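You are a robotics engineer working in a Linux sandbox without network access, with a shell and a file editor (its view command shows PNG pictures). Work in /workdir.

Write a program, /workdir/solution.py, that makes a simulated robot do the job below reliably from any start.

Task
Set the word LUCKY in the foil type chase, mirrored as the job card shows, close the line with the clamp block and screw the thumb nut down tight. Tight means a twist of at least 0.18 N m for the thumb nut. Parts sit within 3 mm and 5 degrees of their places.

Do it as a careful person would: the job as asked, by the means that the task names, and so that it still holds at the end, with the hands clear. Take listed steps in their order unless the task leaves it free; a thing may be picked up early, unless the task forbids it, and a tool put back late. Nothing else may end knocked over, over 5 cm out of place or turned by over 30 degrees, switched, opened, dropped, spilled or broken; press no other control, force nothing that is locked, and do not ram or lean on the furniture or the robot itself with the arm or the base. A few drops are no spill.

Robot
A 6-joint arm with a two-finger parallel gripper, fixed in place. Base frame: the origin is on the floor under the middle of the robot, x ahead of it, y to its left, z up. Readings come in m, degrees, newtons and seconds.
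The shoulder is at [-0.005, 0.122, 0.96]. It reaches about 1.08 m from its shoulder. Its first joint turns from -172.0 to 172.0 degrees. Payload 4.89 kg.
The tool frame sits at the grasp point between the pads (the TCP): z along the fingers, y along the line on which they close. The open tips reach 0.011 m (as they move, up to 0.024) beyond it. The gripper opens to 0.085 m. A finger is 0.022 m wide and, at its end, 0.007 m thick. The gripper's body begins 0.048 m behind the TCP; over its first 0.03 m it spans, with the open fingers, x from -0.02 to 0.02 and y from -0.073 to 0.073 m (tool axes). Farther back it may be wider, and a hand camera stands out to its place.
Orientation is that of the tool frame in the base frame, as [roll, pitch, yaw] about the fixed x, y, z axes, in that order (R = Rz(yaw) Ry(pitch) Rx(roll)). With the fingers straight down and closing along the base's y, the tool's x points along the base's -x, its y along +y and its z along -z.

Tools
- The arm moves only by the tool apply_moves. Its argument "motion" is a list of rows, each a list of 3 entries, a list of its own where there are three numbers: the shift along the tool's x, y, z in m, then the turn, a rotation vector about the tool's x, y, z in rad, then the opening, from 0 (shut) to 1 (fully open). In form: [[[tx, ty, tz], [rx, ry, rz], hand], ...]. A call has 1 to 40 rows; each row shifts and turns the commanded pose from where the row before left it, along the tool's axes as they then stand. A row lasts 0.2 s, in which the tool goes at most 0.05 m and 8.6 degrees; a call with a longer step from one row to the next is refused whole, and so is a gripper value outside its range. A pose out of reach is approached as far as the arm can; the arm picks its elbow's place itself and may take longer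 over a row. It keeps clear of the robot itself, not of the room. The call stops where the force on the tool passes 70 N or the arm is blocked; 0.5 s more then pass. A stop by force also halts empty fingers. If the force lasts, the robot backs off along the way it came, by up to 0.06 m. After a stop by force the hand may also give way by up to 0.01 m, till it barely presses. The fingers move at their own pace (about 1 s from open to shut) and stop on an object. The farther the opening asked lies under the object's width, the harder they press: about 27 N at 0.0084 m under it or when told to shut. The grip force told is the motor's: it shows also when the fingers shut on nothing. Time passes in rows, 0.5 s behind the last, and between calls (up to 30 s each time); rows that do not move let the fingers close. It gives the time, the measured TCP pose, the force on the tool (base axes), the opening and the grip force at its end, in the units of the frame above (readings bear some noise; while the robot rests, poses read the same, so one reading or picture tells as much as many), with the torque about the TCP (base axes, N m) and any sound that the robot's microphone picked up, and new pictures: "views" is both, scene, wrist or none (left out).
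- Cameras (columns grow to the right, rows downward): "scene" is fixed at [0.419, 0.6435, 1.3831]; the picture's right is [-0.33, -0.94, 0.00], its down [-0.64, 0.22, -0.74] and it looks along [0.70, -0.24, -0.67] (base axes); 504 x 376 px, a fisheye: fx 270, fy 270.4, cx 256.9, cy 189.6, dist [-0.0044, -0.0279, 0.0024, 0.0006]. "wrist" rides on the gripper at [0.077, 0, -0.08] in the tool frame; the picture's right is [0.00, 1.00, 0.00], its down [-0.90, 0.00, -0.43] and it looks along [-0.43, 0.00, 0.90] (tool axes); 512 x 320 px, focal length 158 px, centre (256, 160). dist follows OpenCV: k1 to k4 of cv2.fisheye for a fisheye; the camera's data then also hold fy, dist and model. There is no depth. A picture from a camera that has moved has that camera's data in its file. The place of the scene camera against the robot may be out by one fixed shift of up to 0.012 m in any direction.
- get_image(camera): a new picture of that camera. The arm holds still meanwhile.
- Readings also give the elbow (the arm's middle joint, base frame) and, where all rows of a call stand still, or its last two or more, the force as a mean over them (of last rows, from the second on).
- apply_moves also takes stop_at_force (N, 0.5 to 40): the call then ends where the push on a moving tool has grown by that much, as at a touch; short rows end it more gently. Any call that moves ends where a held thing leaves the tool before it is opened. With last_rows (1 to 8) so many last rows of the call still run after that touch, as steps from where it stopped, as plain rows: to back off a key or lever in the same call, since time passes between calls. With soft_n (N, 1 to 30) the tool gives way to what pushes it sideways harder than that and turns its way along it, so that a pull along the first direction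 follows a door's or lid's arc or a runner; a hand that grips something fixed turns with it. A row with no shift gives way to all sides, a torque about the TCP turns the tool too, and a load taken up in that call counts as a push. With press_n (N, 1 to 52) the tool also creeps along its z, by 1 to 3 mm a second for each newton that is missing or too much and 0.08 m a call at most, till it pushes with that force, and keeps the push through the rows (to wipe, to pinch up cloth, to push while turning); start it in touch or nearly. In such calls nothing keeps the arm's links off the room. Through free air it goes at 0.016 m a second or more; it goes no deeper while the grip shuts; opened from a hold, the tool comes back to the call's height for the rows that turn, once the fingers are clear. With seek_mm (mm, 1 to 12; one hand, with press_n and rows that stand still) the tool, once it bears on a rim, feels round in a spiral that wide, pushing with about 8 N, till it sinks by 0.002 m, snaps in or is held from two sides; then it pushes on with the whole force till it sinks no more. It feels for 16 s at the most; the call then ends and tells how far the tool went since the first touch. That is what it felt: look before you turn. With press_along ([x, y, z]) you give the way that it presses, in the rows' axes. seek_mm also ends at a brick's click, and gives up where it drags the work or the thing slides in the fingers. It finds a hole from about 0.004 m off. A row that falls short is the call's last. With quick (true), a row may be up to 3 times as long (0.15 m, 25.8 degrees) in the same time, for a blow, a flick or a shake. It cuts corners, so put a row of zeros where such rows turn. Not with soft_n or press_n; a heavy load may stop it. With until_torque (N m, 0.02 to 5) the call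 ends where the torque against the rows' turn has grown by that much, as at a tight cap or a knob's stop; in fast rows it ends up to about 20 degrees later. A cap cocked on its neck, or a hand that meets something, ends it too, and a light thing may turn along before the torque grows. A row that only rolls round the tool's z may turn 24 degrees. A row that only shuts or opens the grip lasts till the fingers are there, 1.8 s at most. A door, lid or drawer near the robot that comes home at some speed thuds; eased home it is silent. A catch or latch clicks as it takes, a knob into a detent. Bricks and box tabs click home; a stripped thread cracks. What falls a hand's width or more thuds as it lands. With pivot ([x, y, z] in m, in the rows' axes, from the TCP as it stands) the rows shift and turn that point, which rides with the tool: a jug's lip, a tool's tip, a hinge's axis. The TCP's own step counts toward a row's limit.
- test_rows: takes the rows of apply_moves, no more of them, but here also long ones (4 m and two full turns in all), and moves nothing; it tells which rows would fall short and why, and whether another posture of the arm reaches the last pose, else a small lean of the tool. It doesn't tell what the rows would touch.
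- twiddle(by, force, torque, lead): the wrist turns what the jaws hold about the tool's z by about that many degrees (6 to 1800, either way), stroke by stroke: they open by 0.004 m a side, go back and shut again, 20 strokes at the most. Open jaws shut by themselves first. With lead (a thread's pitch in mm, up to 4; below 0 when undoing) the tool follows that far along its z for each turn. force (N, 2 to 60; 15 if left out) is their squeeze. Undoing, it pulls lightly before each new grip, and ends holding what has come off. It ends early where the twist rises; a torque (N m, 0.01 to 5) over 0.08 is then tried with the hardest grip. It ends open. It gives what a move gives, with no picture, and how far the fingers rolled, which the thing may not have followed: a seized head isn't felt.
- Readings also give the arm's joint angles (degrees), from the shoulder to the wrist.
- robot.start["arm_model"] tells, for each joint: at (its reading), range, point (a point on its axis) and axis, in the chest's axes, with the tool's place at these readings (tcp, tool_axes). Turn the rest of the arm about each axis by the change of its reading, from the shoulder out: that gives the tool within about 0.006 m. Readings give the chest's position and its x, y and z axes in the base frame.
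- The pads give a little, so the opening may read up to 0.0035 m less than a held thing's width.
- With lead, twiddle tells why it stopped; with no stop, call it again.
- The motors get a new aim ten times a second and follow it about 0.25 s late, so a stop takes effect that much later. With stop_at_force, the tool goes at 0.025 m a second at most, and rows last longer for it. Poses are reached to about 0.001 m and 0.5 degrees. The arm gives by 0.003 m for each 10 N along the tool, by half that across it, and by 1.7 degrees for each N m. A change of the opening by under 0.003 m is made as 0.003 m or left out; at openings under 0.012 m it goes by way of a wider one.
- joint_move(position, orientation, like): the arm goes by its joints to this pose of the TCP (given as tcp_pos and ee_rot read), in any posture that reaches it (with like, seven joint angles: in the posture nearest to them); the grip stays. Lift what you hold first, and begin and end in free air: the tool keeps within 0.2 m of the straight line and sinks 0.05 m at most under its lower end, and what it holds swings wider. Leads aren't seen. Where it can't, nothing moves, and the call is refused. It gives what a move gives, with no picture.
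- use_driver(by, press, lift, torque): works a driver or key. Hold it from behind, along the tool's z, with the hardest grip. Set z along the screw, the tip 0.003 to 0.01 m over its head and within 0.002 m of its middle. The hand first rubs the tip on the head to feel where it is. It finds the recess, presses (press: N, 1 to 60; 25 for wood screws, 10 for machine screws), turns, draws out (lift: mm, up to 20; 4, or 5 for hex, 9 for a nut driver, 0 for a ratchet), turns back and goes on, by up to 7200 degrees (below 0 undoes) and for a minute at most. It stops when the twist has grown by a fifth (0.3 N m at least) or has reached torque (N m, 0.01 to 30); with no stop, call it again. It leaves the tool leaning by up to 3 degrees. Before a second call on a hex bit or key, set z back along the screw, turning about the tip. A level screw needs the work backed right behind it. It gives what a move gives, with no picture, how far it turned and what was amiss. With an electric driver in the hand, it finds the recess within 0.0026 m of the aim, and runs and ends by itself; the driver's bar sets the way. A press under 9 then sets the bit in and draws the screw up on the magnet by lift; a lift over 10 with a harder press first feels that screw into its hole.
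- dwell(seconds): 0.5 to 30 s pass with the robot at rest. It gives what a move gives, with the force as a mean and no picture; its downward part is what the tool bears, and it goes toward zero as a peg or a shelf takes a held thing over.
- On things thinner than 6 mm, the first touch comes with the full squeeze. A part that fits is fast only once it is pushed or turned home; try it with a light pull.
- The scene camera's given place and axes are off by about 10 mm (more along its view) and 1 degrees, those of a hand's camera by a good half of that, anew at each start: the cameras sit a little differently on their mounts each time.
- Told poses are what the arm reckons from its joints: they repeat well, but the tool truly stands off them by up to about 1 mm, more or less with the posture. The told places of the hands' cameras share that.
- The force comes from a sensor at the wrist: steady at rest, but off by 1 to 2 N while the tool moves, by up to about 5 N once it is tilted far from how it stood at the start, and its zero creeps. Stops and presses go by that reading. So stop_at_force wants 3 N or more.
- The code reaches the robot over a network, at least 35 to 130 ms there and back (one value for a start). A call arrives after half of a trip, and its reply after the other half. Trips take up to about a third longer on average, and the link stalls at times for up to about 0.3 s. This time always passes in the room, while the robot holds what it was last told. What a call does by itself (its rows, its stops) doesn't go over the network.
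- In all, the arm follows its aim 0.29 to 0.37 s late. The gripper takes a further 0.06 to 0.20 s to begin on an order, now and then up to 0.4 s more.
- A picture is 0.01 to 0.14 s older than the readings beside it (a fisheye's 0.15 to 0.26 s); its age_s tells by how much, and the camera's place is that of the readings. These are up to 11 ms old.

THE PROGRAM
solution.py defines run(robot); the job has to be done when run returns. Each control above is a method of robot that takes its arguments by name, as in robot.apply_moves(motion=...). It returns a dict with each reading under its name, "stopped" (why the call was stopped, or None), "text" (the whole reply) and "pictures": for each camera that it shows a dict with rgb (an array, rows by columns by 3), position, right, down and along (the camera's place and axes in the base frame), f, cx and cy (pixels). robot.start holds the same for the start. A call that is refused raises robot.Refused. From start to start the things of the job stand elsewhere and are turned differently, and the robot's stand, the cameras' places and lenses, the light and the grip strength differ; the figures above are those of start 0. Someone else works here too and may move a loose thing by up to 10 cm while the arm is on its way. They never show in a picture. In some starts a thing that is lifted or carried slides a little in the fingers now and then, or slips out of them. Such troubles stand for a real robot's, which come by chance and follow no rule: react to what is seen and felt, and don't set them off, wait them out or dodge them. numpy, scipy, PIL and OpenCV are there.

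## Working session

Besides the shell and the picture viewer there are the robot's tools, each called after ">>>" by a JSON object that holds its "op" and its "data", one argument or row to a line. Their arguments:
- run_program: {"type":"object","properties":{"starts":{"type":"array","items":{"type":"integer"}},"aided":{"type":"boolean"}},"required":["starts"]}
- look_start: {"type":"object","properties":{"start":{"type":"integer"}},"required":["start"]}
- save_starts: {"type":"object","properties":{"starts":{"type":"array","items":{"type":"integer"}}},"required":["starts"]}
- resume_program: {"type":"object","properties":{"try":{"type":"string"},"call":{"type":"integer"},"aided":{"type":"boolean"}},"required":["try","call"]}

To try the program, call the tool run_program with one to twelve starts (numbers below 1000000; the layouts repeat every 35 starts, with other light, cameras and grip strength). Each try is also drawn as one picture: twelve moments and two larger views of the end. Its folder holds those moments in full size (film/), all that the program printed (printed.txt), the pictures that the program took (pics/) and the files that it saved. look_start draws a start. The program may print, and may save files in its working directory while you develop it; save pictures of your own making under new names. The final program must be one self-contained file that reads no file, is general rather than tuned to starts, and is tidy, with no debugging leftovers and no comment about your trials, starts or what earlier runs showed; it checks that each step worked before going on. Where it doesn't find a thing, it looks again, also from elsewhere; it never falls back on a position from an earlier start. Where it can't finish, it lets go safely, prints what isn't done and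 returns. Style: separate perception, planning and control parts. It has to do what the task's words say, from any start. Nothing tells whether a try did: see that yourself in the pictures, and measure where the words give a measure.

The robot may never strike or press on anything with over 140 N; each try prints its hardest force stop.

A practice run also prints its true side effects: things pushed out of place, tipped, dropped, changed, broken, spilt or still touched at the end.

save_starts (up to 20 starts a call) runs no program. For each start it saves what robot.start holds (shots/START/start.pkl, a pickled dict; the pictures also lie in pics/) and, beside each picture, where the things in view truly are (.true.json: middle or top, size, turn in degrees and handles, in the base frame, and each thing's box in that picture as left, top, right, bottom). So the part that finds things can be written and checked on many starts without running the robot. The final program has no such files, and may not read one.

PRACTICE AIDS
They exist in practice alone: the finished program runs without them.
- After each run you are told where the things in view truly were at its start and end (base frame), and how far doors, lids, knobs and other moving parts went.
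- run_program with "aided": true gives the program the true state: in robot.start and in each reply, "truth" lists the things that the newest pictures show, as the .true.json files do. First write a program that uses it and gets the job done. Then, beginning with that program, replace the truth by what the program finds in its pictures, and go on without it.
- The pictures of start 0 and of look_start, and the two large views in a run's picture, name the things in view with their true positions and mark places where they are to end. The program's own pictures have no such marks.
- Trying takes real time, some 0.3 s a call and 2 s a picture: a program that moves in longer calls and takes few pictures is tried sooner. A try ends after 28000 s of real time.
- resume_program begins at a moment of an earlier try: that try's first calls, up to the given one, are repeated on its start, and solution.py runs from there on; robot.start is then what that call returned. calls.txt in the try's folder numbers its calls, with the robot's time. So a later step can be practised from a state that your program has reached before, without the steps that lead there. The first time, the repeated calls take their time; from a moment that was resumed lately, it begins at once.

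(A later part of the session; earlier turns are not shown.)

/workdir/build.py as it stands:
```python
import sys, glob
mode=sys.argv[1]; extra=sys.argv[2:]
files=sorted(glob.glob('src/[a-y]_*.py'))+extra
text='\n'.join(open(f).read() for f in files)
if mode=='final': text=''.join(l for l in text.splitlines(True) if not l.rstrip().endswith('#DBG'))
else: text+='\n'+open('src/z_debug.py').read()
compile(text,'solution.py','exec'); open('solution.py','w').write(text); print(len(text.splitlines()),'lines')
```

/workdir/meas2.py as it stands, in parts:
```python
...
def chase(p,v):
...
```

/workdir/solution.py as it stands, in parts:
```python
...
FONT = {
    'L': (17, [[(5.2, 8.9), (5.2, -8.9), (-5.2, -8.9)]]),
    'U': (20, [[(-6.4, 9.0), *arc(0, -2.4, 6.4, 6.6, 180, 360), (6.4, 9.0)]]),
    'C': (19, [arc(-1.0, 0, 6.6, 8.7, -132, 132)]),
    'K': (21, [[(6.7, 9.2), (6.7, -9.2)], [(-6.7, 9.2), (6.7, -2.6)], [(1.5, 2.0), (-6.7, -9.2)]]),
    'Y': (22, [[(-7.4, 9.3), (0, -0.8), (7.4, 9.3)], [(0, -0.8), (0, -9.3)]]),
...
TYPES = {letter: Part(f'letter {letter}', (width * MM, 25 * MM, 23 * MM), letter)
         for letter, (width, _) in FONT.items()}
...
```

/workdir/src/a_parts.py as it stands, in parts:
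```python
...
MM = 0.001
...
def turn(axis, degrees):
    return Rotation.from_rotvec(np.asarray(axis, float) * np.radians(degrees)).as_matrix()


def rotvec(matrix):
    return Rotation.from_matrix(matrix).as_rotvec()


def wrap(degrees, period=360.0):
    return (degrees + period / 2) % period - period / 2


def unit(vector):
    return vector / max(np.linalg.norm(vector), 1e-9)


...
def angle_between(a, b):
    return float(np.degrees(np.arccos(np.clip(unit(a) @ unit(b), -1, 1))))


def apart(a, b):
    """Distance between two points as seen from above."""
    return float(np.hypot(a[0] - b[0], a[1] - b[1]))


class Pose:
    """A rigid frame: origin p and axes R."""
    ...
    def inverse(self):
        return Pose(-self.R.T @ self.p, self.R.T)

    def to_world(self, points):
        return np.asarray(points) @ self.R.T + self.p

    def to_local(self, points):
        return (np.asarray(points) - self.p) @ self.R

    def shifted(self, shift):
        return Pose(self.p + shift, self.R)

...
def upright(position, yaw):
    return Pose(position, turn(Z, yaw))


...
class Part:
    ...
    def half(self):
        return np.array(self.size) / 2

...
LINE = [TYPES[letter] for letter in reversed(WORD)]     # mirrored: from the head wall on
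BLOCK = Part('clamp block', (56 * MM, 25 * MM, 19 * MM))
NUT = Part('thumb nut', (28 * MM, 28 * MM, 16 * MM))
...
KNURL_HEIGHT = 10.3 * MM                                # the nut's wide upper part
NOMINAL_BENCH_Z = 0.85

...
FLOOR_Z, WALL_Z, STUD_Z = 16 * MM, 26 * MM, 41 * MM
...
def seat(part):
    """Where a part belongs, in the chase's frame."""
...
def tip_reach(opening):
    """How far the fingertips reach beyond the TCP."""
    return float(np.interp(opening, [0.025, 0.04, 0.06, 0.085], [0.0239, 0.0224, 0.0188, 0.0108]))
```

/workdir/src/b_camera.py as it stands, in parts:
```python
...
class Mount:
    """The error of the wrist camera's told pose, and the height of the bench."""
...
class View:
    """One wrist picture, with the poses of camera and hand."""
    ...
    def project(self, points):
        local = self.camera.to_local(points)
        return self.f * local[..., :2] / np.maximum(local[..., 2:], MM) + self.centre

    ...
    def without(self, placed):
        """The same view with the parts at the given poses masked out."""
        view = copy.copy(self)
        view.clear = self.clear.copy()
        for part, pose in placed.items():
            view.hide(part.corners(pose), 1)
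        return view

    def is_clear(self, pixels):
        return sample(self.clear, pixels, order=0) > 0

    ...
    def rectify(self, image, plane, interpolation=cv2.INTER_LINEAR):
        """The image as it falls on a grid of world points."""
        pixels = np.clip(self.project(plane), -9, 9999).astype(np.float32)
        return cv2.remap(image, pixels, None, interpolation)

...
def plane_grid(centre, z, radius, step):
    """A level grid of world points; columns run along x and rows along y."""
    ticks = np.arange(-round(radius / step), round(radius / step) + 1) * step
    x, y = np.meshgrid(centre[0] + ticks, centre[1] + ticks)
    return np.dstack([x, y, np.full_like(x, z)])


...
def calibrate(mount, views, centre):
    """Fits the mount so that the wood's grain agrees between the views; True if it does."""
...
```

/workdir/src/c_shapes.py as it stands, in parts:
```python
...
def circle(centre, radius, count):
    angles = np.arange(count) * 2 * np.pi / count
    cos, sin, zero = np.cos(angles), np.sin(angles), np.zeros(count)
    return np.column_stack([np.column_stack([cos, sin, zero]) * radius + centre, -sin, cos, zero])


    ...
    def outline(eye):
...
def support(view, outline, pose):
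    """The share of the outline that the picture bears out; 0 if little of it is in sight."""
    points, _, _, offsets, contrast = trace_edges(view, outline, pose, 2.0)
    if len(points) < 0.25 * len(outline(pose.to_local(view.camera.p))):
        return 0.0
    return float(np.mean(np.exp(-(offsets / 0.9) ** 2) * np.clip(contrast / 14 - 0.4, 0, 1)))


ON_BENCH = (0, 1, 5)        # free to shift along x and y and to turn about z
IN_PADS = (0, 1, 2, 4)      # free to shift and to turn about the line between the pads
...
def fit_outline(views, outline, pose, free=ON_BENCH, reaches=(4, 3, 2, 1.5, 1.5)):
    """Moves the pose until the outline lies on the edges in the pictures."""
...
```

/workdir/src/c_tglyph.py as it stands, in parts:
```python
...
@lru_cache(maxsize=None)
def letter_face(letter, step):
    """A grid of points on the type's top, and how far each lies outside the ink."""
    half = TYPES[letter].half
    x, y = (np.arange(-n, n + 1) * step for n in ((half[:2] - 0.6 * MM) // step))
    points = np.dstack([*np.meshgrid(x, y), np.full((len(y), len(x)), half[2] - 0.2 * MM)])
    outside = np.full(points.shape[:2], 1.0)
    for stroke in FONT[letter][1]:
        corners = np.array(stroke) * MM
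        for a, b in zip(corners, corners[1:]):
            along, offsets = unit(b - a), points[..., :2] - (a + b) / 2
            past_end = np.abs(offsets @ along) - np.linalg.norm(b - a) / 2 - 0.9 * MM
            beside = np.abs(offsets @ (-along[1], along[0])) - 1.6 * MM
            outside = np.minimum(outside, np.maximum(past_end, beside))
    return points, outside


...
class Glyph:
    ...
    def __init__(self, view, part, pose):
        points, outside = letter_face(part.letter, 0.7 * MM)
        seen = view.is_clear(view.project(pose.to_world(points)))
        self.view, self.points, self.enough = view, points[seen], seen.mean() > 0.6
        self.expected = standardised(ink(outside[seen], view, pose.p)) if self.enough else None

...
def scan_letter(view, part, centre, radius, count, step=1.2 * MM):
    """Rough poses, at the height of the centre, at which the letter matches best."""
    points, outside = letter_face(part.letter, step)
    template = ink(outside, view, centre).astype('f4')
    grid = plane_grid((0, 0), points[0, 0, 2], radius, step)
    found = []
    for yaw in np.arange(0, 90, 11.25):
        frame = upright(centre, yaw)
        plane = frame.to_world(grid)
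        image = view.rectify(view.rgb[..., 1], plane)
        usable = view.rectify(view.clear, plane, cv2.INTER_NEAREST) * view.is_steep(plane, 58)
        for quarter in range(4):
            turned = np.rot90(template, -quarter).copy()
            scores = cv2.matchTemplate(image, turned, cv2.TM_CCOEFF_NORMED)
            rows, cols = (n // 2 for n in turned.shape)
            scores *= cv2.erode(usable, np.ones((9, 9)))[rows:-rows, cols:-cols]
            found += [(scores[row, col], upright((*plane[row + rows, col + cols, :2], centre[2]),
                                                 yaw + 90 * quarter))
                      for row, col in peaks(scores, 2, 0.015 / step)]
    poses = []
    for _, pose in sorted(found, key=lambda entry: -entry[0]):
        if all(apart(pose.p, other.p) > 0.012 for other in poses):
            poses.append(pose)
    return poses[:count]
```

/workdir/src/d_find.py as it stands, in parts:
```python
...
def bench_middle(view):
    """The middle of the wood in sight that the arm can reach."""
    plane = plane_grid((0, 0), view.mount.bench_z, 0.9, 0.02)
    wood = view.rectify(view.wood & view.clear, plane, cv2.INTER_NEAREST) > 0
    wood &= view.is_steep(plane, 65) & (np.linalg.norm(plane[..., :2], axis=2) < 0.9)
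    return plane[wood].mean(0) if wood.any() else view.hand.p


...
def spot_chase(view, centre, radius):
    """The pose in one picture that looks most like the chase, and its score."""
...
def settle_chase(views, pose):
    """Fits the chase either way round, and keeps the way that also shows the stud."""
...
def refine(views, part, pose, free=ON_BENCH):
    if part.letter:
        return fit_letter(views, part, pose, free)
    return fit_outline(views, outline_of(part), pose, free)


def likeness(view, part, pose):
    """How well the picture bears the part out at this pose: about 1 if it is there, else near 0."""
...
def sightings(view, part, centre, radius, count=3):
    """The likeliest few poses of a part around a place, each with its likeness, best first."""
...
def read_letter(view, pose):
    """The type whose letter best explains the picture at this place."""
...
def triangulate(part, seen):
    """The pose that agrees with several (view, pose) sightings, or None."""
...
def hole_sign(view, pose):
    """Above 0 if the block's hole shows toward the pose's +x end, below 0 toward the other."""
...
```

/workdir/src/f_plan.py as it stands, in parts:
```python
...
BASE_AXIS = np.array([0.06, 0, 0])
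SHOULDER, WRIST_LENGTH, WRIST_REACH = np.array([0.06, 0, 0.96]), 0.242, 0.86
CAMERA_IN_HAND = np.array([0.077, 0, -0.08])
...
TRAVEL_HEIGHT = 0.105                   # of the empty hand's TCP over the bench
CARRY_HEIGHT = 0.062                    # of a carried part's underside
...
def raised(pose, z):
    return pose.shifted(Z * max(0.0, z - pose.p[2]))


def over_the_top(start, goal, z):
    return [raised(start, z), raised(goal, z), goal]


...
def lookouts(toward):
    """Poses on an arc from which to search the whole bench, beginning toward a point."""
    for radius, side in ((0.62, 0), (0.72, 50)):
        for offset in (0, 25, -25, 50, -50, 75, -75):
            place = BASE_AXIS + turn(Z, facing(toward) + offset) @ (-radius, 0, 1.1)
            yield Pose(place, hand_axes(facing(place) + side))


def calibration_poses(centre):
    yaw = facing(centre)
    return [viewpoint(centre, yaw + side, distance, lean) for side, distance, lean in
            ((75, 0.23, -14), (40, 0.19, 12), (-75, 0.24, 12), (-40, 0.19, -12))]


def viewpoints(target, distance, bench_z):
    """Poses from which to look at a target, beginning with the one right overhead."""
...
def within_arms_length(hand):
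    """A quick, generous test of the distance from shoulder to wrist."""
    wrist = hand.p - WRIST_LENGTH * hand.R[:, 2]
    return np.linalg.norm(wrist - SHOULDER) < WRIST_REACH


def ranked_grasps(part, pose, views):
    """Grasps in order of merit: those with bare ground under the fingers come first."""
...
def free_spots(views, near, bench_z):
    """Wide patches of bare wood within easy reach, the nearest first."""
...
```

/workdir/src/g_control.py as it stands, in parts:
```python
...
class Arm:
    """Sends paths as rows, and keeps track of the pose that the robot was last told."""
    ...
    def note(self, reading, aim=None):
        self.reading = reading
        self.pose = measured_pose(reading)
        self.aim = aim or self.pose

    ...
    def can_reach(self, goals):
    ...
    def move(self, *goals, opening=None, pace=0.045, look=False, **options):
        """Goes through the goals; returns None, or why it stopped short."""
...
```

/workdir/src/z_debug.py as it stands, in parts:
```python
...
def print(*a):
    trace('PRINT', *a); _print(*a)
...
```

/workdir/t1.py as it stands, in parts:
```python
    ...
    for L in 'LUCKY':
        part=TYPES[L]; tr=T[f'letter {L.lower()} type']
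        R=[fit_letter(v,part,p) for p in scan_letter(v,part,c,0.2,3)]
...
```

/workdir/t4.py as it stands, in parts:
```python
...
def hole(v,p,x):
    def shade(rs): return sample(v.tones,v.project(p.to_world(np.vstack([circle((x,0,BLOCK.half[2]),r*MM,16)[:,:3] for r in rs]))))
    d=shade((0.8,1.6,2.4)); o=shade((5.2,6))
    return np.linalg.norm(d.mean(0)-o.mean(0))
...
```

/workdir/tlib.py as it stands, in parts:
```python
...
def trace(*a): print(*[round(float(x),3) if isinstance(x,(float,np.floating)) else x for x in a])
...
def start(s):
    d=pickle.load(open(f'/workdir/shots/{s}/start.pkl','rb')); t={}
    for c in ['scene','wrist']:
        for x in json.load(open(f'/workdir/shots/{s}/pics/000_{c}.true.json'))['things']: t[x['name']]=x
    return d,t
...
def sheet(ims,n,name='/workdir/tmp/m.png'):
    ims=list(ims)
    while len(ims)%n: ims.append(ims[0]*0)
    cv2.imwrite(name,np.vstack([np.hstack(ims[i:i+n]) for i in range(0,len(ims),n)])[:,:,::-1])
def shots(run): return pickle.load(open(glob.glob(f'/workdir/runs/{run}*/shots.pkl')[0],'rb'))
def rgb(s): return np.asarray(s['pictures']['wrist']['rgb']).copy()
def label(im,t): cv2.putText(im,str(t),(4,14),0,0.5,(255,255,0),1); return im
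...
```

```bash
cd /workdir && sed -i 's/0.242, 0.86$/0.242, 0.918/' src/f_plan.py && cat >> src/g_control.py <<'E'

    def feel(self, goal, force, pace=2 * MM, look=False):
        """Moves straight and slowly until a touch; returns how far it stayed short."""
        way = unit(goal.p - self.aim.p)
        self.move(goal, pace=pace, look=look, stop_at_force=force)
        return float((goal.p - self.pose.p) @ way)

    def holds(self, width):
        return abs(self.reading['opening'] - width) < 3.5 * MM

    def seek(self):
        """Bears down on what is under the held part and feels round for a hole."""
        rows, _ = self.rows([self.aim] * 5)
        self.note(self.robot.apply_moves(motion=rows, press_n=8, seek_mm=3))

    def screw(self, degrees):
        """Turns what the jaws hold; returns how far they rolled, and whether it came tight."""
        self.note(self.robot.twiddle(by=degrees, force=15, torque=NUT_TORQUE,
                                     lead=float(np.copysign(THREAD_PITCH / MM, degrees))))
        self.opening = self.reading['opening']
        return self.reading['fingers rolled'], 'torque asked' in (self.reading['stopped'] or '')
E
python - <<'E'
p='/workdir/src/a_parts.py'; s=open(p).read()
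s=s.replace('''NOMINAL_BENCH_Z''','''THREAD_PITCH, NUT_TORQUE = 0.8 * MM, 0.3                # 0.18 N m counts as tight
NOMINAL_BENCH_Z''',1)
open(p,'w').write(s)
E
cat > src/h_job.py <<'E'

# ======================================================================== the job

class GiveUp(Exception):
    """The job cannot be finished."""


class Lookout:
    """Takes the camera round, and knows where the chase and the parts are."""

    def __init__(self, arm):
        self.arm = arm
        self.mount = Mount()
        self.chase = None
        self.seated = []            # the parts that are in their places
        self.overviews = []
        self.last_place = {}
        self.close_views = []

    def view(self):
        return View(self.arm.reading, self.mount)

    def path_to(self, pose):
        return over_the_top(self.arm.aim, pose, self.mount.bench_z + TRAVEL_HEIGHT)

    def look_from(self, poses):
        """A picture from the first of the poses that is in reach, or None."""
        for pose in poses:
            path = self.path_to(pose)
            if within_arms_length(pose) and self.arm.can_reach(path):
                if not self.arm.move(*path, look=True):
                    return self.view()
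        return None

    def look_at(self, target, distance, unlike=()):
        """A picture of the target along a line of sight that differs from those of some views."""
        return self.look_from(
            pose for pose in viewpoints(target, distance, self.mount.bench_z)
            if all(angle_between(pose.to_world(CAMERA_IN_HAND) - target, view.camera.p - target) > 20
                   for view in unlike))

    def sweep(self, toward):
        return filter(None, (self.look_from([pose]) for pose in lookouts(toward)))

    def survey(self):
        """Finds the chase, calibrates the camera over it and takes in its surroundings."""
        for view in self.sweep(bench_middle(self.view())):
            rough, score = spot_chase(view, view.hand.p, 0.42)
            if score > 0.42 and self.survey_around(rough):
                return
        raise GiveUp('the chase was not found')

    def survey_around(self, rough):
        views = list(filter(None, (self.look_from([pose]) for pose in calibration_poses(rough.p))))
        if len(views) < 3:
            return False
        calibrate(self.mount, views, rough.p)
        rough, score = max((spot_chase(view, rough.p, 0.16) for view in views), key=lambda f: f[1])
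        if score < 0.5:
            return False
        self.chase = settle_chase(views, rough)
        wide = [self.look_at(self.chase.to_world((x, 0, 0)), distance)
                for x, distance in ((0.2, 0.3), (-0.25, 0.21))]
        self.overviews = list(filter(None, wide))
        calibrate(self.mount, views + self.overviews, rough.p)
        self.chase = settle_chase(views, upright((*rough.p[:2], self.mount.bench_z), rough.yaw))
        return self.mount.known

    def seated_poses(self):
        return {part: self.chase @ seat(part) for part in self.seated}

    def follow_chase(self, view, held=None):
        """Brings the chase's pose up to date; False if it had been moved or is not seen."""
        view = view.without({**self.seated_poses(), **(held or {})})
        pose = fit_outline([view], chase_outline, self.chase)
        score = support(view, chase_outline, pose)
        trace('follow', self.chase.to_local(pose.p) * 1000, wrap(pose.yaw - self.chase.yaw), score)  #DBG
        if score > 0.45:
            self.chase = pose
            return True
        views = []
        for _ in range(3):
            views += filter(None, [self.look_at(self.chase.p, 0.26, views)])
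            rough, score = spot_chase(views[-1], self.chase.p, 0.25) if views else (None, 0)
            if score > 0.42:
                turned = 180 * (abs(wrap(rough.yaw - self.chase.yaw)) > 90)
                self.chase = fit_outline(views, chase_outline, rough @ upright((0, 0, 0), turned))
                return False
        raise GiveUp('the chase was lost from sight')

    def search_views(self, part):
        """Pictures in which to search for a part, each with the place to search around."""
        home = self.chase.to_world((-0.25 if part.letter else 0.2, 0, 0))
        if part not in self.last_place:
            yield from ((view, home) for view in self.overviews[::-1 if part.letter else 1])
        centre, distance = self.last_place.get(part, home), 0.22 if part.letter else 0.27
        around = [centre + turn(Z, self.chase.yaw + k * 90) @ (0.14, 0, 0) for k in range(4)]
        for place in (centre, *around, self.chase.p, home):
            yield self.look_at(np.append(place[:2], self.mount.bench_z), distance), place
        yield from ((view, view.hand.p) for view in self.sweep(centre))

    def is_empty_channel(self, part, pose):
        """The open channel is as dark and as wide as the block, but lies lower."""
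        local = self.chase.inverse() @ pose
        return (part is BLOCK and abs(local.p[0]) < 0.08 and abs(local.p[1]) < 0.01
                and abs(wrap(local.yaw, 180)) < 10 and local.p[2] + part.half[2] < WALL_Z + 5 * MM)

    def locate(self, part):
        """The pose of a part, as seen from close by."""
        misses = []
        for view, place in self.search_views(part):
            found = sightings(view.without(self.seated_poses()), part, place, 0.3) if view else []
            trace('sightings', part.name, [(p.p * 1000, round(p.yaw), round(float(s), 2)) for p, s in found])  #DBG
            for rough, score in found:
                if score > 0.35 and sum(apart(rough.p, miss) < 0.02 for miss in misses) < 1 + (score > 0.7):
                    pose = self.close_in(part, rough.p)
                    if pose and not self.is_empty_channel(part, pose):
                        self.last_place[part] = pose.p
                        return pose
                    misses.append(rough.p)
        raise GiveUp(f'the {part.name} was not found')

    def close_in(self, part, place):
        """Looks from several sides until two pictures agree on the part."""
        views, seen = [], []
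        for _ in range(4):
            view = self.look_at(place, 0.16, views[-2:])
            if view is None:
                return None
            views.append(view)
            pose, score = sightings(view.without(self.seated_poses()), part, place, 0.14, 2)[0]
            trace('close', part.name, pose.p * 1000, pose.yaw, score)  #DBG
            if score < 0.6 or (part.letter and read_letter(view, pose) is not part):
                if len(views) > 1 and not seen:
                    return None
                continue
            place, seen = pose.p, seen[-1:] + [(view, pose)]
            pose = triangulate(part, seen) if len(seen) == 2 else None
            if pose and part is BLOCK:
                sign = sum(hole_sign(view, pose) for view, _ in seen)
                trace('hole', sign)  #DBG
                pose = pose @ upright((0, 0, 0), 180 * (sign < 0)) if abs(sign) > 0.2 else None
            if pose:
                self.close_views = [view for view, _ in seen]
                return pose
        return None

    def track(self, part, expected, free=ON_BENCH):
        """The part's pose near where it is expected in the newest picture, or None."""
        view = self.view()
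        pose = refine([view], part, expected, free)
        score = likeness(view, part, pose)
        trace('track', part.name, expected.to_local(pose.p) * 1000, wrap(pose.yaw - expected.yaw), score)  #DBG
        return pose if score > 0.55 else None


class Setter:
    """Picks the parts up and seats them."""

    def __init__(self, robot):
        self.arm = Arm(robot)
        self.eyes = Lookout(self.arm)

    def carry_path(self, part, held, start, target):
        """Hand poses that take a held part up, across and over a target pose."""
        z = self.eyes.mount.bench_z + CARRY_HEIGHT + part.half[2]
        z = max(z, start.p[2] + 0.015, target.p[2] + 0.015)
        return [raised(pose, z) @ held.inverse() for pose in (start, target)]

    def plan(self, part, pose, ruled_out):
        """A grasp that the arm can reach, and the pose that the part is to be taken to."""
        eyes = self.eyes
        spots = None
        for grasp in ranked_grasps(part, pose, eyes.close_views):
            hand, held = pose @ grasp.hand, grasp.hand.inverse()
            fetch = eyes.path_to(hand.shifted(0.04 * pose.R[:, 2])) + [hand]
            if any(np.allclose(hand.R, other.R, atol=0.15) and apart(hand.p, other.p) < 4 * MM
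                   and grasp.opening > opening - MM for other, opening in ruled_out):
                continue
            if not self.arm.can_reach(fetch):
                continue
            if grasp.final:
                targets = [eyes.chase @ seat(part)]
            else:
                spots = spots or free_spots(eyes.overviews + eyes.close_views,
                                            (pose.p + eyes.chase.p) / 2, eyes.mount.bench_z)
                targets = [upright(spot + part.half[2] * Z, pose.yaw) for spot in spots]
            for target in targets:
                if self.arm.can_reach(fetch + self.carry_path(part, held, pose, target)
                                      + [target @ grasp.hand]):
                    trace('plan', part.name, grasp.final, grasp.hand.p * 1000, wrap(grasp.hand.yaw + 180), 180 - grasp.hand.tilt, grasp.opening, target.p)  #DBG
                    return grasp, target
        raise GiveUp(f'the {part.name} cannot be reached')

    def withdraw(self, opening, way=Z):
        self.arm.move(opening=opening)
        self.arm.move(self.arm.aim.shifted(0.045 * way), pace=0.015, look=True)

    def pick(self, part, pose, grasp, ruled_out):
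        """Takes hold of the part; gives its pose in the hand, or None."""
        arm, up = self.arm, pose.R[:, 2]
        free = (0, 1) if part is NUT else ON_BENCH
        above = (pose @ grasp.hand).shifted(0.04 * up)
        if arm.move(*self.eyes.path_to(above), opening=grasp.opening, look=True):
            return None
        pose = self.eyes.track(part, pose, free)
        if pose is None:
            return None
        hand = pose @ grasp.hand
        arm.move(hand.shifted(0.033 * up))
        short = arm.feel(hand, 6, pace=3 * MM, look=True)
        seen = self.eyes.track(part, pose, free)
        if seen and apart(seen.p, pose.p) < 3 * MM:
            if short < 2 * MM:
                arm.move(opening=0)
                if arm.holds(grasp.width):
                    along = pose.to_local(arm.pose.p) * (1, 0, 1) + grasp.hand.p * Y
                    return grasp.hand.inverse() if part is NUT else Pose(along, grasp.hand.R).inverse()
            ruled_out.append((hand, grasp.opening))
        self.withdraw(grasp.opening, up)
        return None

    def carry(self, part, held, target, width):
        """Takes the held part over its target; False if it slipped out on the way."""
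        arm = self.arm
        arm.move(*self.carry_path(part, held, arm.aim @ held, target), pace=0.025, look=True)
        self.eyes.last_place[part] = (arm.pose @ held).p
        return arm.holds(width)

    def sight_in(self, part, held):
        """Measures the held part and the chase in one picture; gives the part's pose in the hand."""
        view = self.eyes.view()
        expected = view.hand @ held
        steady = refine([view], part, expected, ON_BENCH if part is BLOCK else (0, 1))
        slid = refine([view], part, steady, IN_PADS)
        scores = [likeness(view, part, pose) for pose in (steady, slid)]
        trace('inhand', part.name, expected.to_local(steady.p) * 1000, wrap(steady.yaw - expected.yaw), expected.to_local(slid.p) * 1000, np.degrees(rotvec(expected.R.T @ slid.R)), np.array(scores))  #DBG
        pose = slid if scores[1] > scores[0] + 0.06 else steady
        if max(scores) < 0.5 or not self.eyes.follow_chase(view, {part: pose}):
            return None
        return view.hand.inverse() @ pose

    def lower(self, part, held, width):
        """Lowers the held part into the chase; False if it would not go in."""
        arm = self.arm
        gap = 5 * MM if part.letter else 0
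        for dx, dy in ((0, 0), (0, 0), (0, 0.7), (0, -0.7), (-1, 0), (1, 0), (0, 1.4), (0, -1.4)):
            if not self.carry(part, held, self.eyes.chase @ seat(part).shifted(gap * X), width):
                return False
            measured = self.sight_in(part, held)
            if measured is None:
                continue
            held = measured
            hand = self.eyes.chase @ seat(part).shifted((gap + dx * MM, dy * MM, 0)) @ held.inverse()
            arm.move(hand.shifted(0.032 * Z), pace=0.01)
            trace('err', self.eyes.chase.R.T @ (arm.pose.p - arm.aim.p) * 1000)  #DBG
            short = arm.feel(hand.shifted(-3 * MM * Z), 5) - 3 * MM
            trace('lower', part.name, dx, dy, 'short', short * 1000, 'err', self.eyes.chase.R.T @ (arm.pose.p - hand.p) * 1000, wrap(arm.pose.yaw - hand.yaw), 'T', self.eyes.chase.R.T @ arm.reading['wrist_torque'])  #DBG
            if not arm.holds(width):
                return False
            if short < (6.5 if part is NUT else 5) * MM:
                return True
        return False

    def push_home(self, part):
        """Slides the held part toward the head of the line until it meets it."""
        arm, way = self.arm, -self.eyes.chase.R[:, 0]
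        arm.move(arm.aim.shifted(1.2 * MM * Z))
        short = arm.feel(arm.aim.shifted((9 if part.letter else 2) * MM * way), 4, pace=MM)
        trace('push', short * 1000)  #DBG

    def tighten(self):
        """Screws the held nut down; True if it came tight at the end of its thread."""
        self.arm.seek()
        total = 0
        for _ in range(5):
            rolled, tight = self.arm.screw(720)
            total += rolled
            if tight:
                trace('tight', total)  #DBG
                return True
        return False

    def is_seated(self, part):
        """Whether the newest picture shows the part in its place."""
        view, eyes = self.eyes.view(), self.eyes
        eyes.follow_chase(view, {part: eyes.chase @ seat(part)})
        place = eyes.chase @ seat(part)
        pose = refine([view], part, place)
        error, score = place.inverse() @ pose, likeness(view, part, pose)
        trace('seated', part.name, error.p * 1000, error.yaw, score)  #DBG
        return score > 0.55 and np.linalg.norm(error.p) < 2 * MM and (part is NUT or abs(error.yaw) < 3.5)

    def set_down(self, held, target, opening):
        self.arm.feel((target @ held.inverse()).shifted(-4 * MM * Z), 5)
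        self.withdraw(opening)

    def install(self, part):
        ruled_out = []
        for _ in range(10):
            pose = self.eyes.locate(part)
            grasp, target = self.plan(part, pose, ruled_out)
            held = self.pick(part, pose, grasp, ruled_out)
            if held is None:
                continue
            opening = grasp.width + 11 * MM
            if not grasp.final:
                if self.carry(part, held, target, grasp.width):
                    self.set_down(held, target, opening)
            elif self.lower(part, held, grasp.width):
                fast = self.tighten() if part is NUT else self.push_home(part) or True
                self.withdraw(max(opening, self.arm.opening))
                if self.is_seated(part) and fast:
                    self.eyes.seated.append(part)
                    return
            elif self.arm.holds(grasp.width):
                raise GiveUp(f'the {part.name} does not go in')
            self.arm.move(opening=opening)
        raise GiveUp(f'the {part.name} could not be seated')


def run(robot):
    setter = Setter(robot)
    steps = [*LINE, BLOCK, NUT]
    try:
        setter.eyes.survey()
        for part in steps:
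            setter.install(part)
        print('Done: the word is set, the line closed and the nut tight.')
    except GiveUp as reason:
        left = ', '.join(part.name for part in steps if part not in setter.eyes.seated)
        print(f'Not done: {left} ({reason}).')
    setter.arm.move(raised(setter.arm.aim, setter.eyes.mount.bench_z + 0.16))
E
python - <<'E'
p='/workdir/src/f_plan.py'; s=open(p).read()
s=s.replace("((75, 0.23, -14), (40, 0.19, 12), (-75, 0.24, 12), (-40, 0.19, -12))]","((0, 0.28, 0), (75, 0.23, -14), (40, 0.2, 12), (-75, 0.24, 12), (-40, 0.19, -12))]")
open(p,'w').write(s)
E
cat > lg.sh <<'E'
#!/bin/bash
# lg.sh RUN_start  : traces only (plus stops)
grep -v '^   #[0-9]* test_rows' runs/$1*/log.txt | grep -Ev '^   #.* op [0-9.]+ *(PIC[0-9]+)? *$' | sed -E 's/array//g; s/np.float64//g; s/^   (#[0-9]+ [a-z]+) .* op /   \1 op /; s/ +/ /g' | cut -c1-${2:-170}
E
chmod +x lg.sh; python build.py dev
```

```text
1347 lines
```

>>> {"op": "run_program", "data": {
  "starts": [0],
  "aided": true
}}

```text
start 0: the program ran to its end; ended at 248 s after 162 calls; force stops 0; side effects: none; picture: runs/013_start0/film.png
truly, at the start (base frame, m): letter y type middle [0.848, 0.135, 0.872], turned -117.0 degrees; letter k type middle [0.956, 0.206, 0.872], turned -117.0 degrees; letter c type middle [0.899, 0.235, 0.872], turned -117.0 degrees; letter u type middle [0.791, 0.164, 0.872], turned -117.0 degrees; letter l type middle [0.905, 0.106, 0.872], turned -117.0 degrees; clamp block middle [0.551, -0.078, 0.859], turned -79.0 degrees; thumb nut middle [0.511, -0.155, 0.858], turned -180.0 degrees
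truly, at the end (base frame, m): letter y type middle [0.743, 0.071, 0.878], turned -135.0 degrees; letter k type middle [0.956, 0.206, 0.872], turned -117.0 degrees; letter c type middle [0.899, 0.235, 0.872], turned -117.0 degrees; letter u type middle [0.791, 0.164, 0.872], turned -117.0 degrees; letter l type middle [0.905, 0.106, 0.872], turned -117.0 degrees; clamp block middle [0.551, -0.078, 0.859], turned -79.0 degrees; letter t type middle [0.93, 0.156, 0.872], turned -117.0 degrees; type board middle [0.873, 0.185, 0.855], turned -117.0 degrees; letter v type middle [0.842, 0.264, 0.872], turned -117.0 degrees; jewel case lid middle [1.061, -0.028, 0.889], turned to -0.0 degrees (shut 0.0, open 98.0); favour tin lid middle [1.188, 0.099, 0.894], turned -135.0 degrees; jewel case middle [1.061, -0.028, 0.864], turned -135.0 degrees; favour tin middle [1.188, 0.099, 0.873], turned -135.0 degrees; star bow middle [0.912, -0.092, 0.862], turned 45.0 degrees; type chase middle [0.693, 0.021, 0.87], turned -135.0 degrees; ring case lid middle [1.287, 0.198, 0.893], turned to -0.0 degrees (shut 0.0, open 98.0)
truly, parts that move: jewel case lid turns from 0 (shut) to 98 (open) degrees: -0 at the start, -0 to -0 on the way, -0 at the end; ring case lid turns from 0 (shut) to 98 (open) degrees: -0 at the start, -0 to -0 on the way, -0 at the end
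Not done: letter K, letter C, letter U, letter L, clamp block, thumb nut (the letter K could not be seated).
```

```bash
cd /workdir && ./lg.sh 013
```

```text
spot [(([0.69, 0.02]), 45, 0.74, 0.74), (([0.69, 0.02]), 45, 0.67, 0.67), (([0.68, 0.01]), 45, 0.57, 0.57), (([0.72, 0.05]), 44, 0.5, 0.45)]
calib 342 0.349 [2.22 5.12 2.97] [ 0.1 0.14 -0.35] -0.857 [0.12 0.13 0.25 0.39 0.72 1.53 0.14]
spot [(([0.69, 0.02]), 45, 0.66, 0.66), (([0.7 , 0.03]), 45, 0.48, 0.48), (([0.68, 0.03]), 43, 0.31, 0.27), (([0.73, 0.05]), 45, 0.42, 0.37)]
spot [(([0.69, 0.02]), 45, 0.63, 0.63), (([0.7 , 0.02]), 45, 0.59, 0.59), (([0.71, 0.04]), 45, 0.48, 0.45), (([0.68, 0.01]), 45, 0.45, 0.45)]
spot [(([0.69, 0.02]), 45, 0.62, 0.62), (([0.71, 0.03]), 45, 0.48, 0.46), (([0.72, 0.05]), 45, 0.46, 0.4), (([0.69, 0.01]), 45, 0.47, 0.47)]
spot [(([0.69, 0.02]), 45, 0.72, 0.72), (([0.7 , 0.03]), 45, 0.53, 0.53), (([0.73, 0.05]), 45, 0.46, 0.4), (([0.7 , 0.01]), 45, 0.31, 0.25)]
spot [(([0.7 , 0.02]), 45, 0.61, 0.61), (([0.71, 0.03]), 45, 0.55, 0.54), (([0.68, 0.03]), 45, 0.36, 0.32), (([0.73, 0.05]), 45, 0.49, 0.46)]
settle [(([693.45, 19.77, 849.14]), 45.01, 0.69), (([693.23, 19.53, 849.14]), -134.98, 1.07)]
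calib 765 0.336 [2.49 5.22 2.9 ] [ 0.13 0.07 -0.27] -1.004 [0.06 0.07 0.09 0.19 0.17 0.13 0.1 ]
settle [(([693.44, 19.8 , 849. ]), 44.89, 0.7), (([693.22, 19.57, 849. ]), -135.08, 1.08)]
sightings letter Y [(([847.43, 133.7 , 872.5 ]), -117, 1.05), (([843.64, 269.76, 860.5 ]), -116, 0.51), (([903.35, 98.19, 860.5 ]), -68, 0.46)]
close letter Y [847.06 133.04 872.5 ] -117.236 1.031
close letter Y [847.82 132.84 872.5 ] -117.243 1.064
tri letter Y [847.9 133.21 871.33] -117.1 ground 10.832 tilt 3.504 [1.02 1.02]
plan letter Y True [ 1.5 0. 24.6] 0.0 0.0 0.039 [0.74 0.07 0.88]
track letter Y [0.02 0.32 0. ] 0.329 1.067
track letter Y [ 0.05 -0.1 0. ] -0.04 0.984
inhand letter Y [-0.37 1.39 -0. ] 0.0 [-0.06 0.95 -0.98] [-0. -6.26 0. ] [0.88 0.93]
follow [0.07 0.3 0. ] 0.029 0.702
err [ 0.63 0.53 -0.18]
lower letter Y 0 0 short 0.933 err [0.73 0.22 0.93] -0.049 T [ 0.1 -0.01 0.01]
push 4.894
follow [ 0.15 -0.02 0. ] 0.113 0.726
seated letter Y [0.14 0.37 0. ] -0.342 1.054
sightings letter K [(([968.18, 205.4 , 860.5 ]), -118, 0.76), (([838.68, 258.42, 872.5 ]), 81, 0.27), (([855.82, 134.22, 860.5 ]), -135, 0.18)]
close letter K [954.84 203.75 872.5 ] -117.648 1.046
close letter K [961.63 212.26 860.5 ] -118.04 0.808
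tri letter K [955.84 203.9 870.66] -117.8 ground 10.162 tilt 5.283 [0.56 0.78]
plan letter K True [ 6.15 0. 26.15] 0.0 10.0 0.039 [0.73 0.05 0.88]
track letter K [-0.1 0.17 0. ] 0.267 0.774
track letter K [0.14 0.11 0. ] -0.154 0.271
sightings letter K [(([955.1 , 203.83, 872.5 ]), -117, 1.01), (([839.37, 258.95, 872.5 ]), 83, 0.29), (([941.68, 149.8 , 860.5 ]), -78, 0.19)]
close letter K [955.14 203.8 872.5 ] -117.79 1.018
close letter K [961.44 212.14 860.5 ] -118.085 0.798
tri letter K [956.26 204.09 870.13] -117.9 ground 9.637 tilt 4.765 [0.55 0.77]
plan letter K True [ 6.15 0. 26.15] 0.0 10.0 0.039 [0.73 0.05 0.88]
track letter K [0.15 0.06 0. ] 0.422 0.791
track letter K [-0.07 -0.17 0. ] -0.206 0.362
sightings letter K [(([954.91, 203.84, 872.5 ]), -117, 1.02), (([839.19, 258.81, 872.5 ]), 83, 0.31), (([941.37, 149.75, 860.5 ]), -79, 0.16)]
close letter K [954.92 204. 872.5 ] -117.724 1.012
close letter K [961.35 212.3 860.5 ] -118.09 0.791
tri letter K [956.1 204.26 870.16] -117.8 ground 9.665 tilt 5.005 [0.57 0.77]
plan letter K True [ 6.15 0. 26.15] 0.0 10.0 0.039 [0.73 0.05 0.88]
track letter K [-0.09 0.04 0. ] 0.267 0.879
track letter K [-0.12 0.14 0. ] -0.137 0.378
sightings letter K [(([955.05, 203.63, 872.5 ]), -117, 1.03), (([839.31, 258.73, 872.5 ]), 83, 0.3), (([941.52, 149.65, 860.5 ]), -79, 0.19)]
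close letter K [955.12 203.63 872.5 ] -117.671 1.006
close letter K [961.73 212.15 860.5 ] -117.907 0.812
tri letter K [956.24 203.89 870.36] -117.7 ground 9.865 tilt 5.118 [0.57 0.78]
plan letter K True [ 6.15 0. 26.15] 0.0 10.0 0.039 [0.73 0.05 0.88]
track letter K [-0.37 0.02 0. ] 0.08 0.771
track letter K [ 0.34 -0.24 0. ] 0.035 0.296
sightings letter K [(([955.05, 203.67, 872.5 ]), -117, 1.01), (([839.27, 258.78, 872.5 ]), 82, 0.3), (([941.53, 149.7 , 860.5 ]), -78, 0.19)]
close letter K [955.15 203.68 872.5 ] -117.554 1.013
close letter K [961.81 212.26 860.5 ] -118.198 0.79
tri letter K [956.13 203.88 870.64] -117.8 ground 10.143 tilt 5.14 [0.55 0.77]
plan letter K True [ 6.15 0. 26.15] 0.0 10.0 0.039 [0.73 0.05 0.88]
track letter K [-0.06 0.29 0. ] 0.198 0.751
track letter K [ 0.21 -0.32 0. ] -0.141 0.348
sightings letter K [(([955. , 203.98, 872.5 ]), -117, 1.01), (([839.14, 259.1 , 872.5 ]), 82, 0.29), (([941.59, 149.83, 860.5 ]), -78, 0.2)]
close letter K [954.89 203.67 872.5 ] -117.604 1.015
close letter K [961.57 212.17 860.5 ] -117.89 0.796
tri letter K [955.99 203.91 870.41] -117.6 ground 9.91 tilt 5.225 [0.56 0.78]
plan letter K True [ 6.15 0. 26.15] 0.0 10.0 0.039 [0.73 0.05 0.88]
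track letter K [-0.01 0.3 0. ] 0.166 0.855
track letter K [-0.03 -0.28 0. ] 0.022 0.324
sightings letter K [(([955.06, 203.84, 872.5 ]), -117, 1.01), (([839.37, 258.92, 872.5 ]), 82, 0.31), (([941.57, 149.69, 860.5 ]), -78, 0.2)]
close letter K [955.13 203.71 872.5 ] -117.693 1.016
close letter K [961.78 212.17 860.5 ] -117.918 0.786
tri letter K [956.29 203.96 870.32] -117.7 ground 9.827 tilt 5.115 [0.57 0.78]
plan letter K True [ 6.15 0. 26.15] 0.0 10.0 0.039 [0.73 0.05 0.88]
track letter K [ 0.28 -0.12 0. ] 0.138 0.781
track letter K [-0.29 -0.22 0. ] -0.206 0.275
sightings letter K [(([954.91, 203.75, 872.5 ]), -117, 1.02), (([839.06, 258.81, 872.5 ]), 83, 0.29), (([941.46, 149.66, 860.5 ]), -78, 0.18)]
close letter K [955.06 203.71 872.5 ] -117.624 1.013
close letter K [961.77 212.14 860.5 ] -117.791 0.784
tri letter K [956.24 203.96 870.35] -117.7 ground 9.859 tilt 5.166 [0.54 0.76]
plan letter K True [ 6.15 0. 26.15] 0.0 10.0 0.039 [0.73 0.05 0.88]
track letter K [ 0.47 -0.2 0. ] 0.143 0.778
track letter K [-0.58 0.18 0. ] -0.004 0.28
sightings letter K [(([955.02, 203.69, 872.5 ]), -117, 1.01), (([839.26, 258.75, 872.5 ]), 83, 0.3), (([941.37, 149.61, 860.5 ]), -79, 0.18)]
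close letter K [954.94 203.71 872.5 ] -117.656 1.021
close letter K [961.68 212.33 860.5 ] -117.684 0.778
tri letter K [956.02 203.9 870.57] -117.8 ground 10.076 tilt 5.102 [0.56 0.78]
plan letter K True [ 6.15 0. 26.15] 0.0 10.0 0.039 [0.73 0.05 0.88]
track letter K [ 0.12 -0.1 0. ] 0.146 0.787
track letter K [-0.07 0.37 0. ] -0.045 0.265
sightings letter K [(([954.94, 203.65, 872.5 ]), -117, 1.03), (([839.16, 258.83, 872.5 ]), 82, 0.3), (([941.36, 149.6 , 860.5 ]), -79, 0.18)]
close letter K [955.05 203.64 872.5 ] -117.611 1.014
close letter K [961.64 212.25 860.5 ] -117.808 0.789
tri letter K [956.09 203.88 870.54] -117.6 ground 10.043 tilt 5.099 [0.56 0.77]
plan letter K True [ 6.15 0. 26.15] 0.0 10.0 0.039 [0.73 0.05 0.88]
track letter K [ 0.16 -0.03 0. ] 0.203 0.754
track letter K [-0.22 -0.19 0. ] -0.491 0.308
PRINT Not done: letter K, letter C, letter U, letter L, clamp block, thumb nut (the letter K could not be seated).
 #162 apply op 38.7 out of reach, approached as far as the arm can: row 2 (row 2: joint 3 at its end (1 is at 
cpu 39.574
```

```bash
cd /workdir && cat >> tlib.py <<'E'
import re as _re
def replay(run):
    a=shots(run); m=Mount(); L=open(glob.glob(f'/workdir/runs/{run}*/log.txt')[0]).read()
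    c=[l for l in L.split('\n') if l.startswith('calib')][-1]; n=[float(x) for x in _re.findall(r'-?\d+\.?\d*',c)]
    m.error=np.r_[np.array(n[2:5])/1000,np.radians(n[5:8])]; m.bench_z=0.85+n[8]/1000; m.known=True
    return a,lambda i:View(a[i],m)
def tru(a,i,name):
    for j in range(i,-1,-1):
        for t in a[j].get('truth',[]):
            if name in t['name']: return t
def crop(v,p,outline=None,half=28,size=200):
    k=max(1,size//(2*half)+1); u=v.project(p.p[None])[0].round().astype(int).clip(0,[511,319]); im=cv2.resize(np.pad(v.rgb.astype(np.uint8),((half,half),(half,half),(0,0))),None,fx=k,fy=k,interpolation=cv2.INTER_CUBIC)
    if outline:
        e=outline(p.to_local(v.camera.p))
        for q in (v.project(p.to_world(e[:,:3]))+half+0.5)*k-0.5: cv2.circle(im,(int(round(q[0])),int(round(q[1]))),1,(0,255,0),-1)
    return cv2.resize(im[u[1]*k:(u[1]+2*half)*k,u[0]*k:(u[0]+2*half)*k],(size,size),interpolation=cv2.INTER_AREA)
def face(v,part,p,size=200):
    g=plane_grid((0,0),part.half[2]-0.2*MM,0.018,0.036/size)[::-1]; im=v.rectify(v.rgb,p.to_world(g),cv2.INTER_CUBIC).clip(0,255).astype(np.uint8)[:size,:size].copy()
    for s in FONT[part.letter][1]: cv2.polylines(im,[(np.array(s)*[1,-1]*size/36+size/2).astype(np.int32)],False,(255,0,0),1)
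    return im
E
grep PIC runs/013_start0/log.txt | sed -n 8,24p | awk '{print $1,$NF}' | tr '\n' ' '; python - <<'E'
from tlib import *
a,V=replay('013'); ims=[]; f=[]
for i in (11,12,13,16,17,18,19):
    v=V(i); L='Y' if i<16 else 'K'; t=tru(a,i,f'letter {L.lower()}'); p=refine([v],TYPES[L],upright(np.array(t['centre'])-[0,0.002,0.001],t['yaw']))
    ims.append(label(crop(v,p,None,30),i)); f.append(face(v,TYPES[L],p))
sheet(ims+f,7)
E
```

```text
#16 PIC8 #18 PIC9 #20 PIC10 #23 PIC11 #25 PIC12 #27 PIC13 #33 PIC14 #35 PIC15 #37 PIC16 #40 PIC17 #42 PIC18 #44 PIC19 #46 PIC20 #48 PIC21 #50 PIC22 #53 PIC23 #55 PIC24 
```

View /workdir/tmp/m.png

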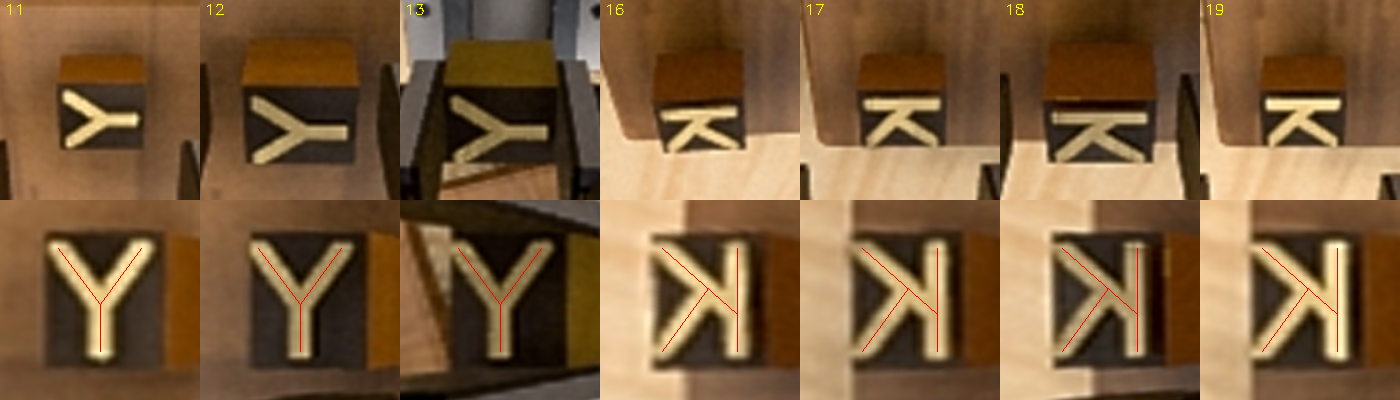

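```bash
cd /workdir && python - <<'E'
p='src/c_tglyph.py'; s=open(p).read()
s=s.replace('''def letter_face(letter, step):''','''def letter_face(letter, step, margin):''').replace("((half[:2] - 0.6 * MM) // step)","((half[:2] - margin) // step)")
s=s.replace('''        points, outside = letter_face(part.letter, 0.7 * MM)
        seen = view.is_clear(view.project(pose.to_world(points)))
''','''        points, outside = letter_face(part.letter, 0.7 * MM, 0.6 * MM)
        sight = points - pose.to_local(view.camera.p)
        behind = points[..., :2] - sight[..., :2] * RELIEF / sight[..., 2:]
        seen = np.all(np.abs(behind) < part.half[:2] - 0.9 * MM, axis=2)
        seen &= view.is_clear(view.project(pose.to_world(points)))
''').replace("seen.mean() > 0.6","seen.mean() > 0.55")
s=s.replace("letter_face(part.letter, step)\n","letter_face(part.letter, step, 1.5 * MM)\n")
open(p,'w').write(s)
p='src/a_parts.py'; s=open(p).read()
s=s.replace("WORD = ","RELIEF = 1.6 * MM                                       # of the letter over the type's shoulder\nWORD = ")
open(p,'w').write(s)
E
python - <<'E'
from tlib import *
a,V=replay('013'); ims=[]; f=[]
for i in (11,12,13,14,15,16,17,18,19):
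    v=V(i); L='Y' if i<15 else 'K'; t=tru(a,i,f'letter {L.lower()}'); p0=upright(np.array(t['centre'])-[0,0.0015,0.001],t['yaw']); p=refine([v],TYPES[L],p0); p=refine([v],TYPES[L],p)
    q=refine([v],TYPES[L],p,IN_PADS)
    print(i,round(likeness(v,TYPES[L],p),2),v.hand.to_local(p.p)*1000,p0.to_local(p.p)*1000,'|',round(likeness(v,TYPES[L],q),2),p0.to_local(q.p)*1000,round(q.tilt,1))
E
python t1.py | cut -c1-150 | awk 'NR%4==1 || NR%4==3'
```

```text
11 1.07 [-1.81  0.25 64.7 ] [0.13 0.37 0.  ] | 1.08 [0.55 0.44 2.08] 3.5
12 1.04 [-2.44  0.36 25.3 ] [0.06 0.24 0.  ] | 1.05 [0.52 0.31 0.91] 1.3
13 1.04 [-3.03 -1.41 25.51] [-0.73  0.92  0.  ] | 1.04 [-0.73  0.92  0.  ] 0.0
14 1.06 [-2.66 -1.36 71.8 ] [-0.38  0.66  0.  ] | 1.07 [-0.88  0.79  0.48] 3.7
15 1.05 [43.33  1.55 70.57] [ 0.73 -0.06  0.  ] | 1.07 [ 2.01 -1.38  3.29] 1.3
16 1.03 [35.68  0.01 76.51] [0.63 0.24 0.  ] | 1.04 [1.01 0.24 0.08] 1.3
17 1.04 [ 5.53  0.38 66.45] [0.57 0.32 0.  ] | 1.04 [1.22 0.3  0.62] 0.9
18 1.04 [-1.4   0.09 27.06] [0.54 0.42 0.  ] | 1.05 [1.26 0.46 0.37] 1.3
19 1.02 [ 6.35  0.52 71.39] [0.48 0.42 0.  ] | 1.03 [1.36 0.42 0.66] 1.9
start 0: Traceback (most recent call last):
  File "/workdir/t1.py", line 8, in <module>
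    R=[fit_letter(v,part,p) for p in scan_letter(v,part,c,0.2,3)]
       ~~~~~~~~~~^^^^^^^^^^
  File "/workdir/src/c_tglyph.py", line 60, in fit_letter
    glyphs = [Glyph(view, part, pose) for view in views]
                                                  ^^^^^
TypeError: 'View' object is not iterable
```

```bash
cd /workdir && python - <<'E'
from tlib import *
a,V=replay('013'); ims=[]
for i in (11,12,13,14):
    v=V(i); im=cv2.resize((255*(v.rgb[120:280,186:326]/255)**0.6).astype(np.uint8),None,fx=3,fy=3,interpolation=cv2.INTER_CUBIC)
    o=v.opening/2; t=tip_reach(v.opening)
    for s in (1,-1):
        P=v.project(v.hand.to_world([(0.011,s*o,t),(-0.011,s*o,t),(-0.011,s*o,t-0.037),(0.011,s*o,t-0.037)]))
        cv2.polylines(im,[((P-[186,120]+0.5)*3).round().astype(np.int32)],True,(0,255,0),1)
    ims.append(label(im,f'{i} {v.opening}'))
sheet(ims,4)
for i in (12,13,14): print(a[i]['tcp_pos'],a[i]['ee_rot'],tru(a,i,'letter y'))
E
sed -n '/PIC12/,/PIC14/p' runs/013_start0/log.txt | grep '#' | cut -c1-200
```

```text
[0.8473, 0.131, 0.8963] [-179.8, 0.1, -116.9] {'name': 'letter y type', 'centre': [0.848, 0.135, 0.872], 'size': [0.022, 0.025, 0.023], 'yaw': -117.0, 'tilt': 0, 'foot_top_z': [0.86, 0.883]}
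[0.739, 0.0642, 0.9475] [-180.0, 0.1, -135.1] {'name': 'letter y type', 'centre': [0.741, 0.067, 0.923], 'size': [0.022, 0.025, 0.023], 'yaw': -135.0, 'tilt': 0, 'foot_top_z': [0.911, 0.935]}
[0.7408, 0.0683, 0.9488] [-180.0, 0.1, -135.1] {'name': 'letter y type', 'centre': [0.743, 0.071, 0.878], 'size': [0.022, 0.025, 0.023], 'yaw': -135.0, 'tilt': 0, 'foot_top_z': [0.866, 0.889]}
   #25 apply 12 t 44.9 [847.3 131.  896.3] [-179.8    0.1 -116.9] F [-0.3  0.5  0. ] T [-0.08 -0.04  0.01] op 39.6 PIC12
   #26 apply 1 t 46.2 [847.2 131.1 896.4] [-179.8    0.1 -116.9] F [-0.6  0.8  0.4] T [-0.11 -0.01  0.01] op 25.3 
   #27 apply 10 t 49.0 [739.   64.2 947.5] [-180.     0.1 -135.1] F [ 0.  -0.4 -1.2] T [ 0.04  0.01 -0.01] op 25.3 PIC13
   #28 apply 3 t 50.4 [737.6  64.6 933.4] [-180.     0.1 -135.1] F [ 0.1  0.2 -1. ] T [-0.05  0.03  0.  ] op 25.3 
   #29 apply 19 t 54.8 [737.3  64.8 902.5] [-180.     0.1 -135.1] F [-0.4  0.6  0.4] T [-0.08 -0.06  0.01] op 25.3 
   #30 apply 2 t 55.9 [737.5  64.8 903.2] [-180.     0.1 -135.1] F [-0.5  0.3 -0.3] T [-0.06 -0.07  0.01] op 25.3 
   #31 apply 10 t 58.0 [740.7  68.2 902.9] [-180.     0.1 -135.1] F [-1.1 -0.3 -0.9] T [-0.03 -0.07  0.01] op 25.3 
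   #32 apply 1 t 59.2 [740.8  68.3 904. ] [-180.     0.1 -135.1] F [0.2 0.3 0.3] T [-0.04  0.05 -0.01] op 35.6 
   #33 apply 4 t 60.7 [740.8  68.3 948.8] [-180.     0.1 -135.1] F [ 0.1  0.3 -0.4] T [-0.06  0.02 -0.01] op 35.6 PIC14
```

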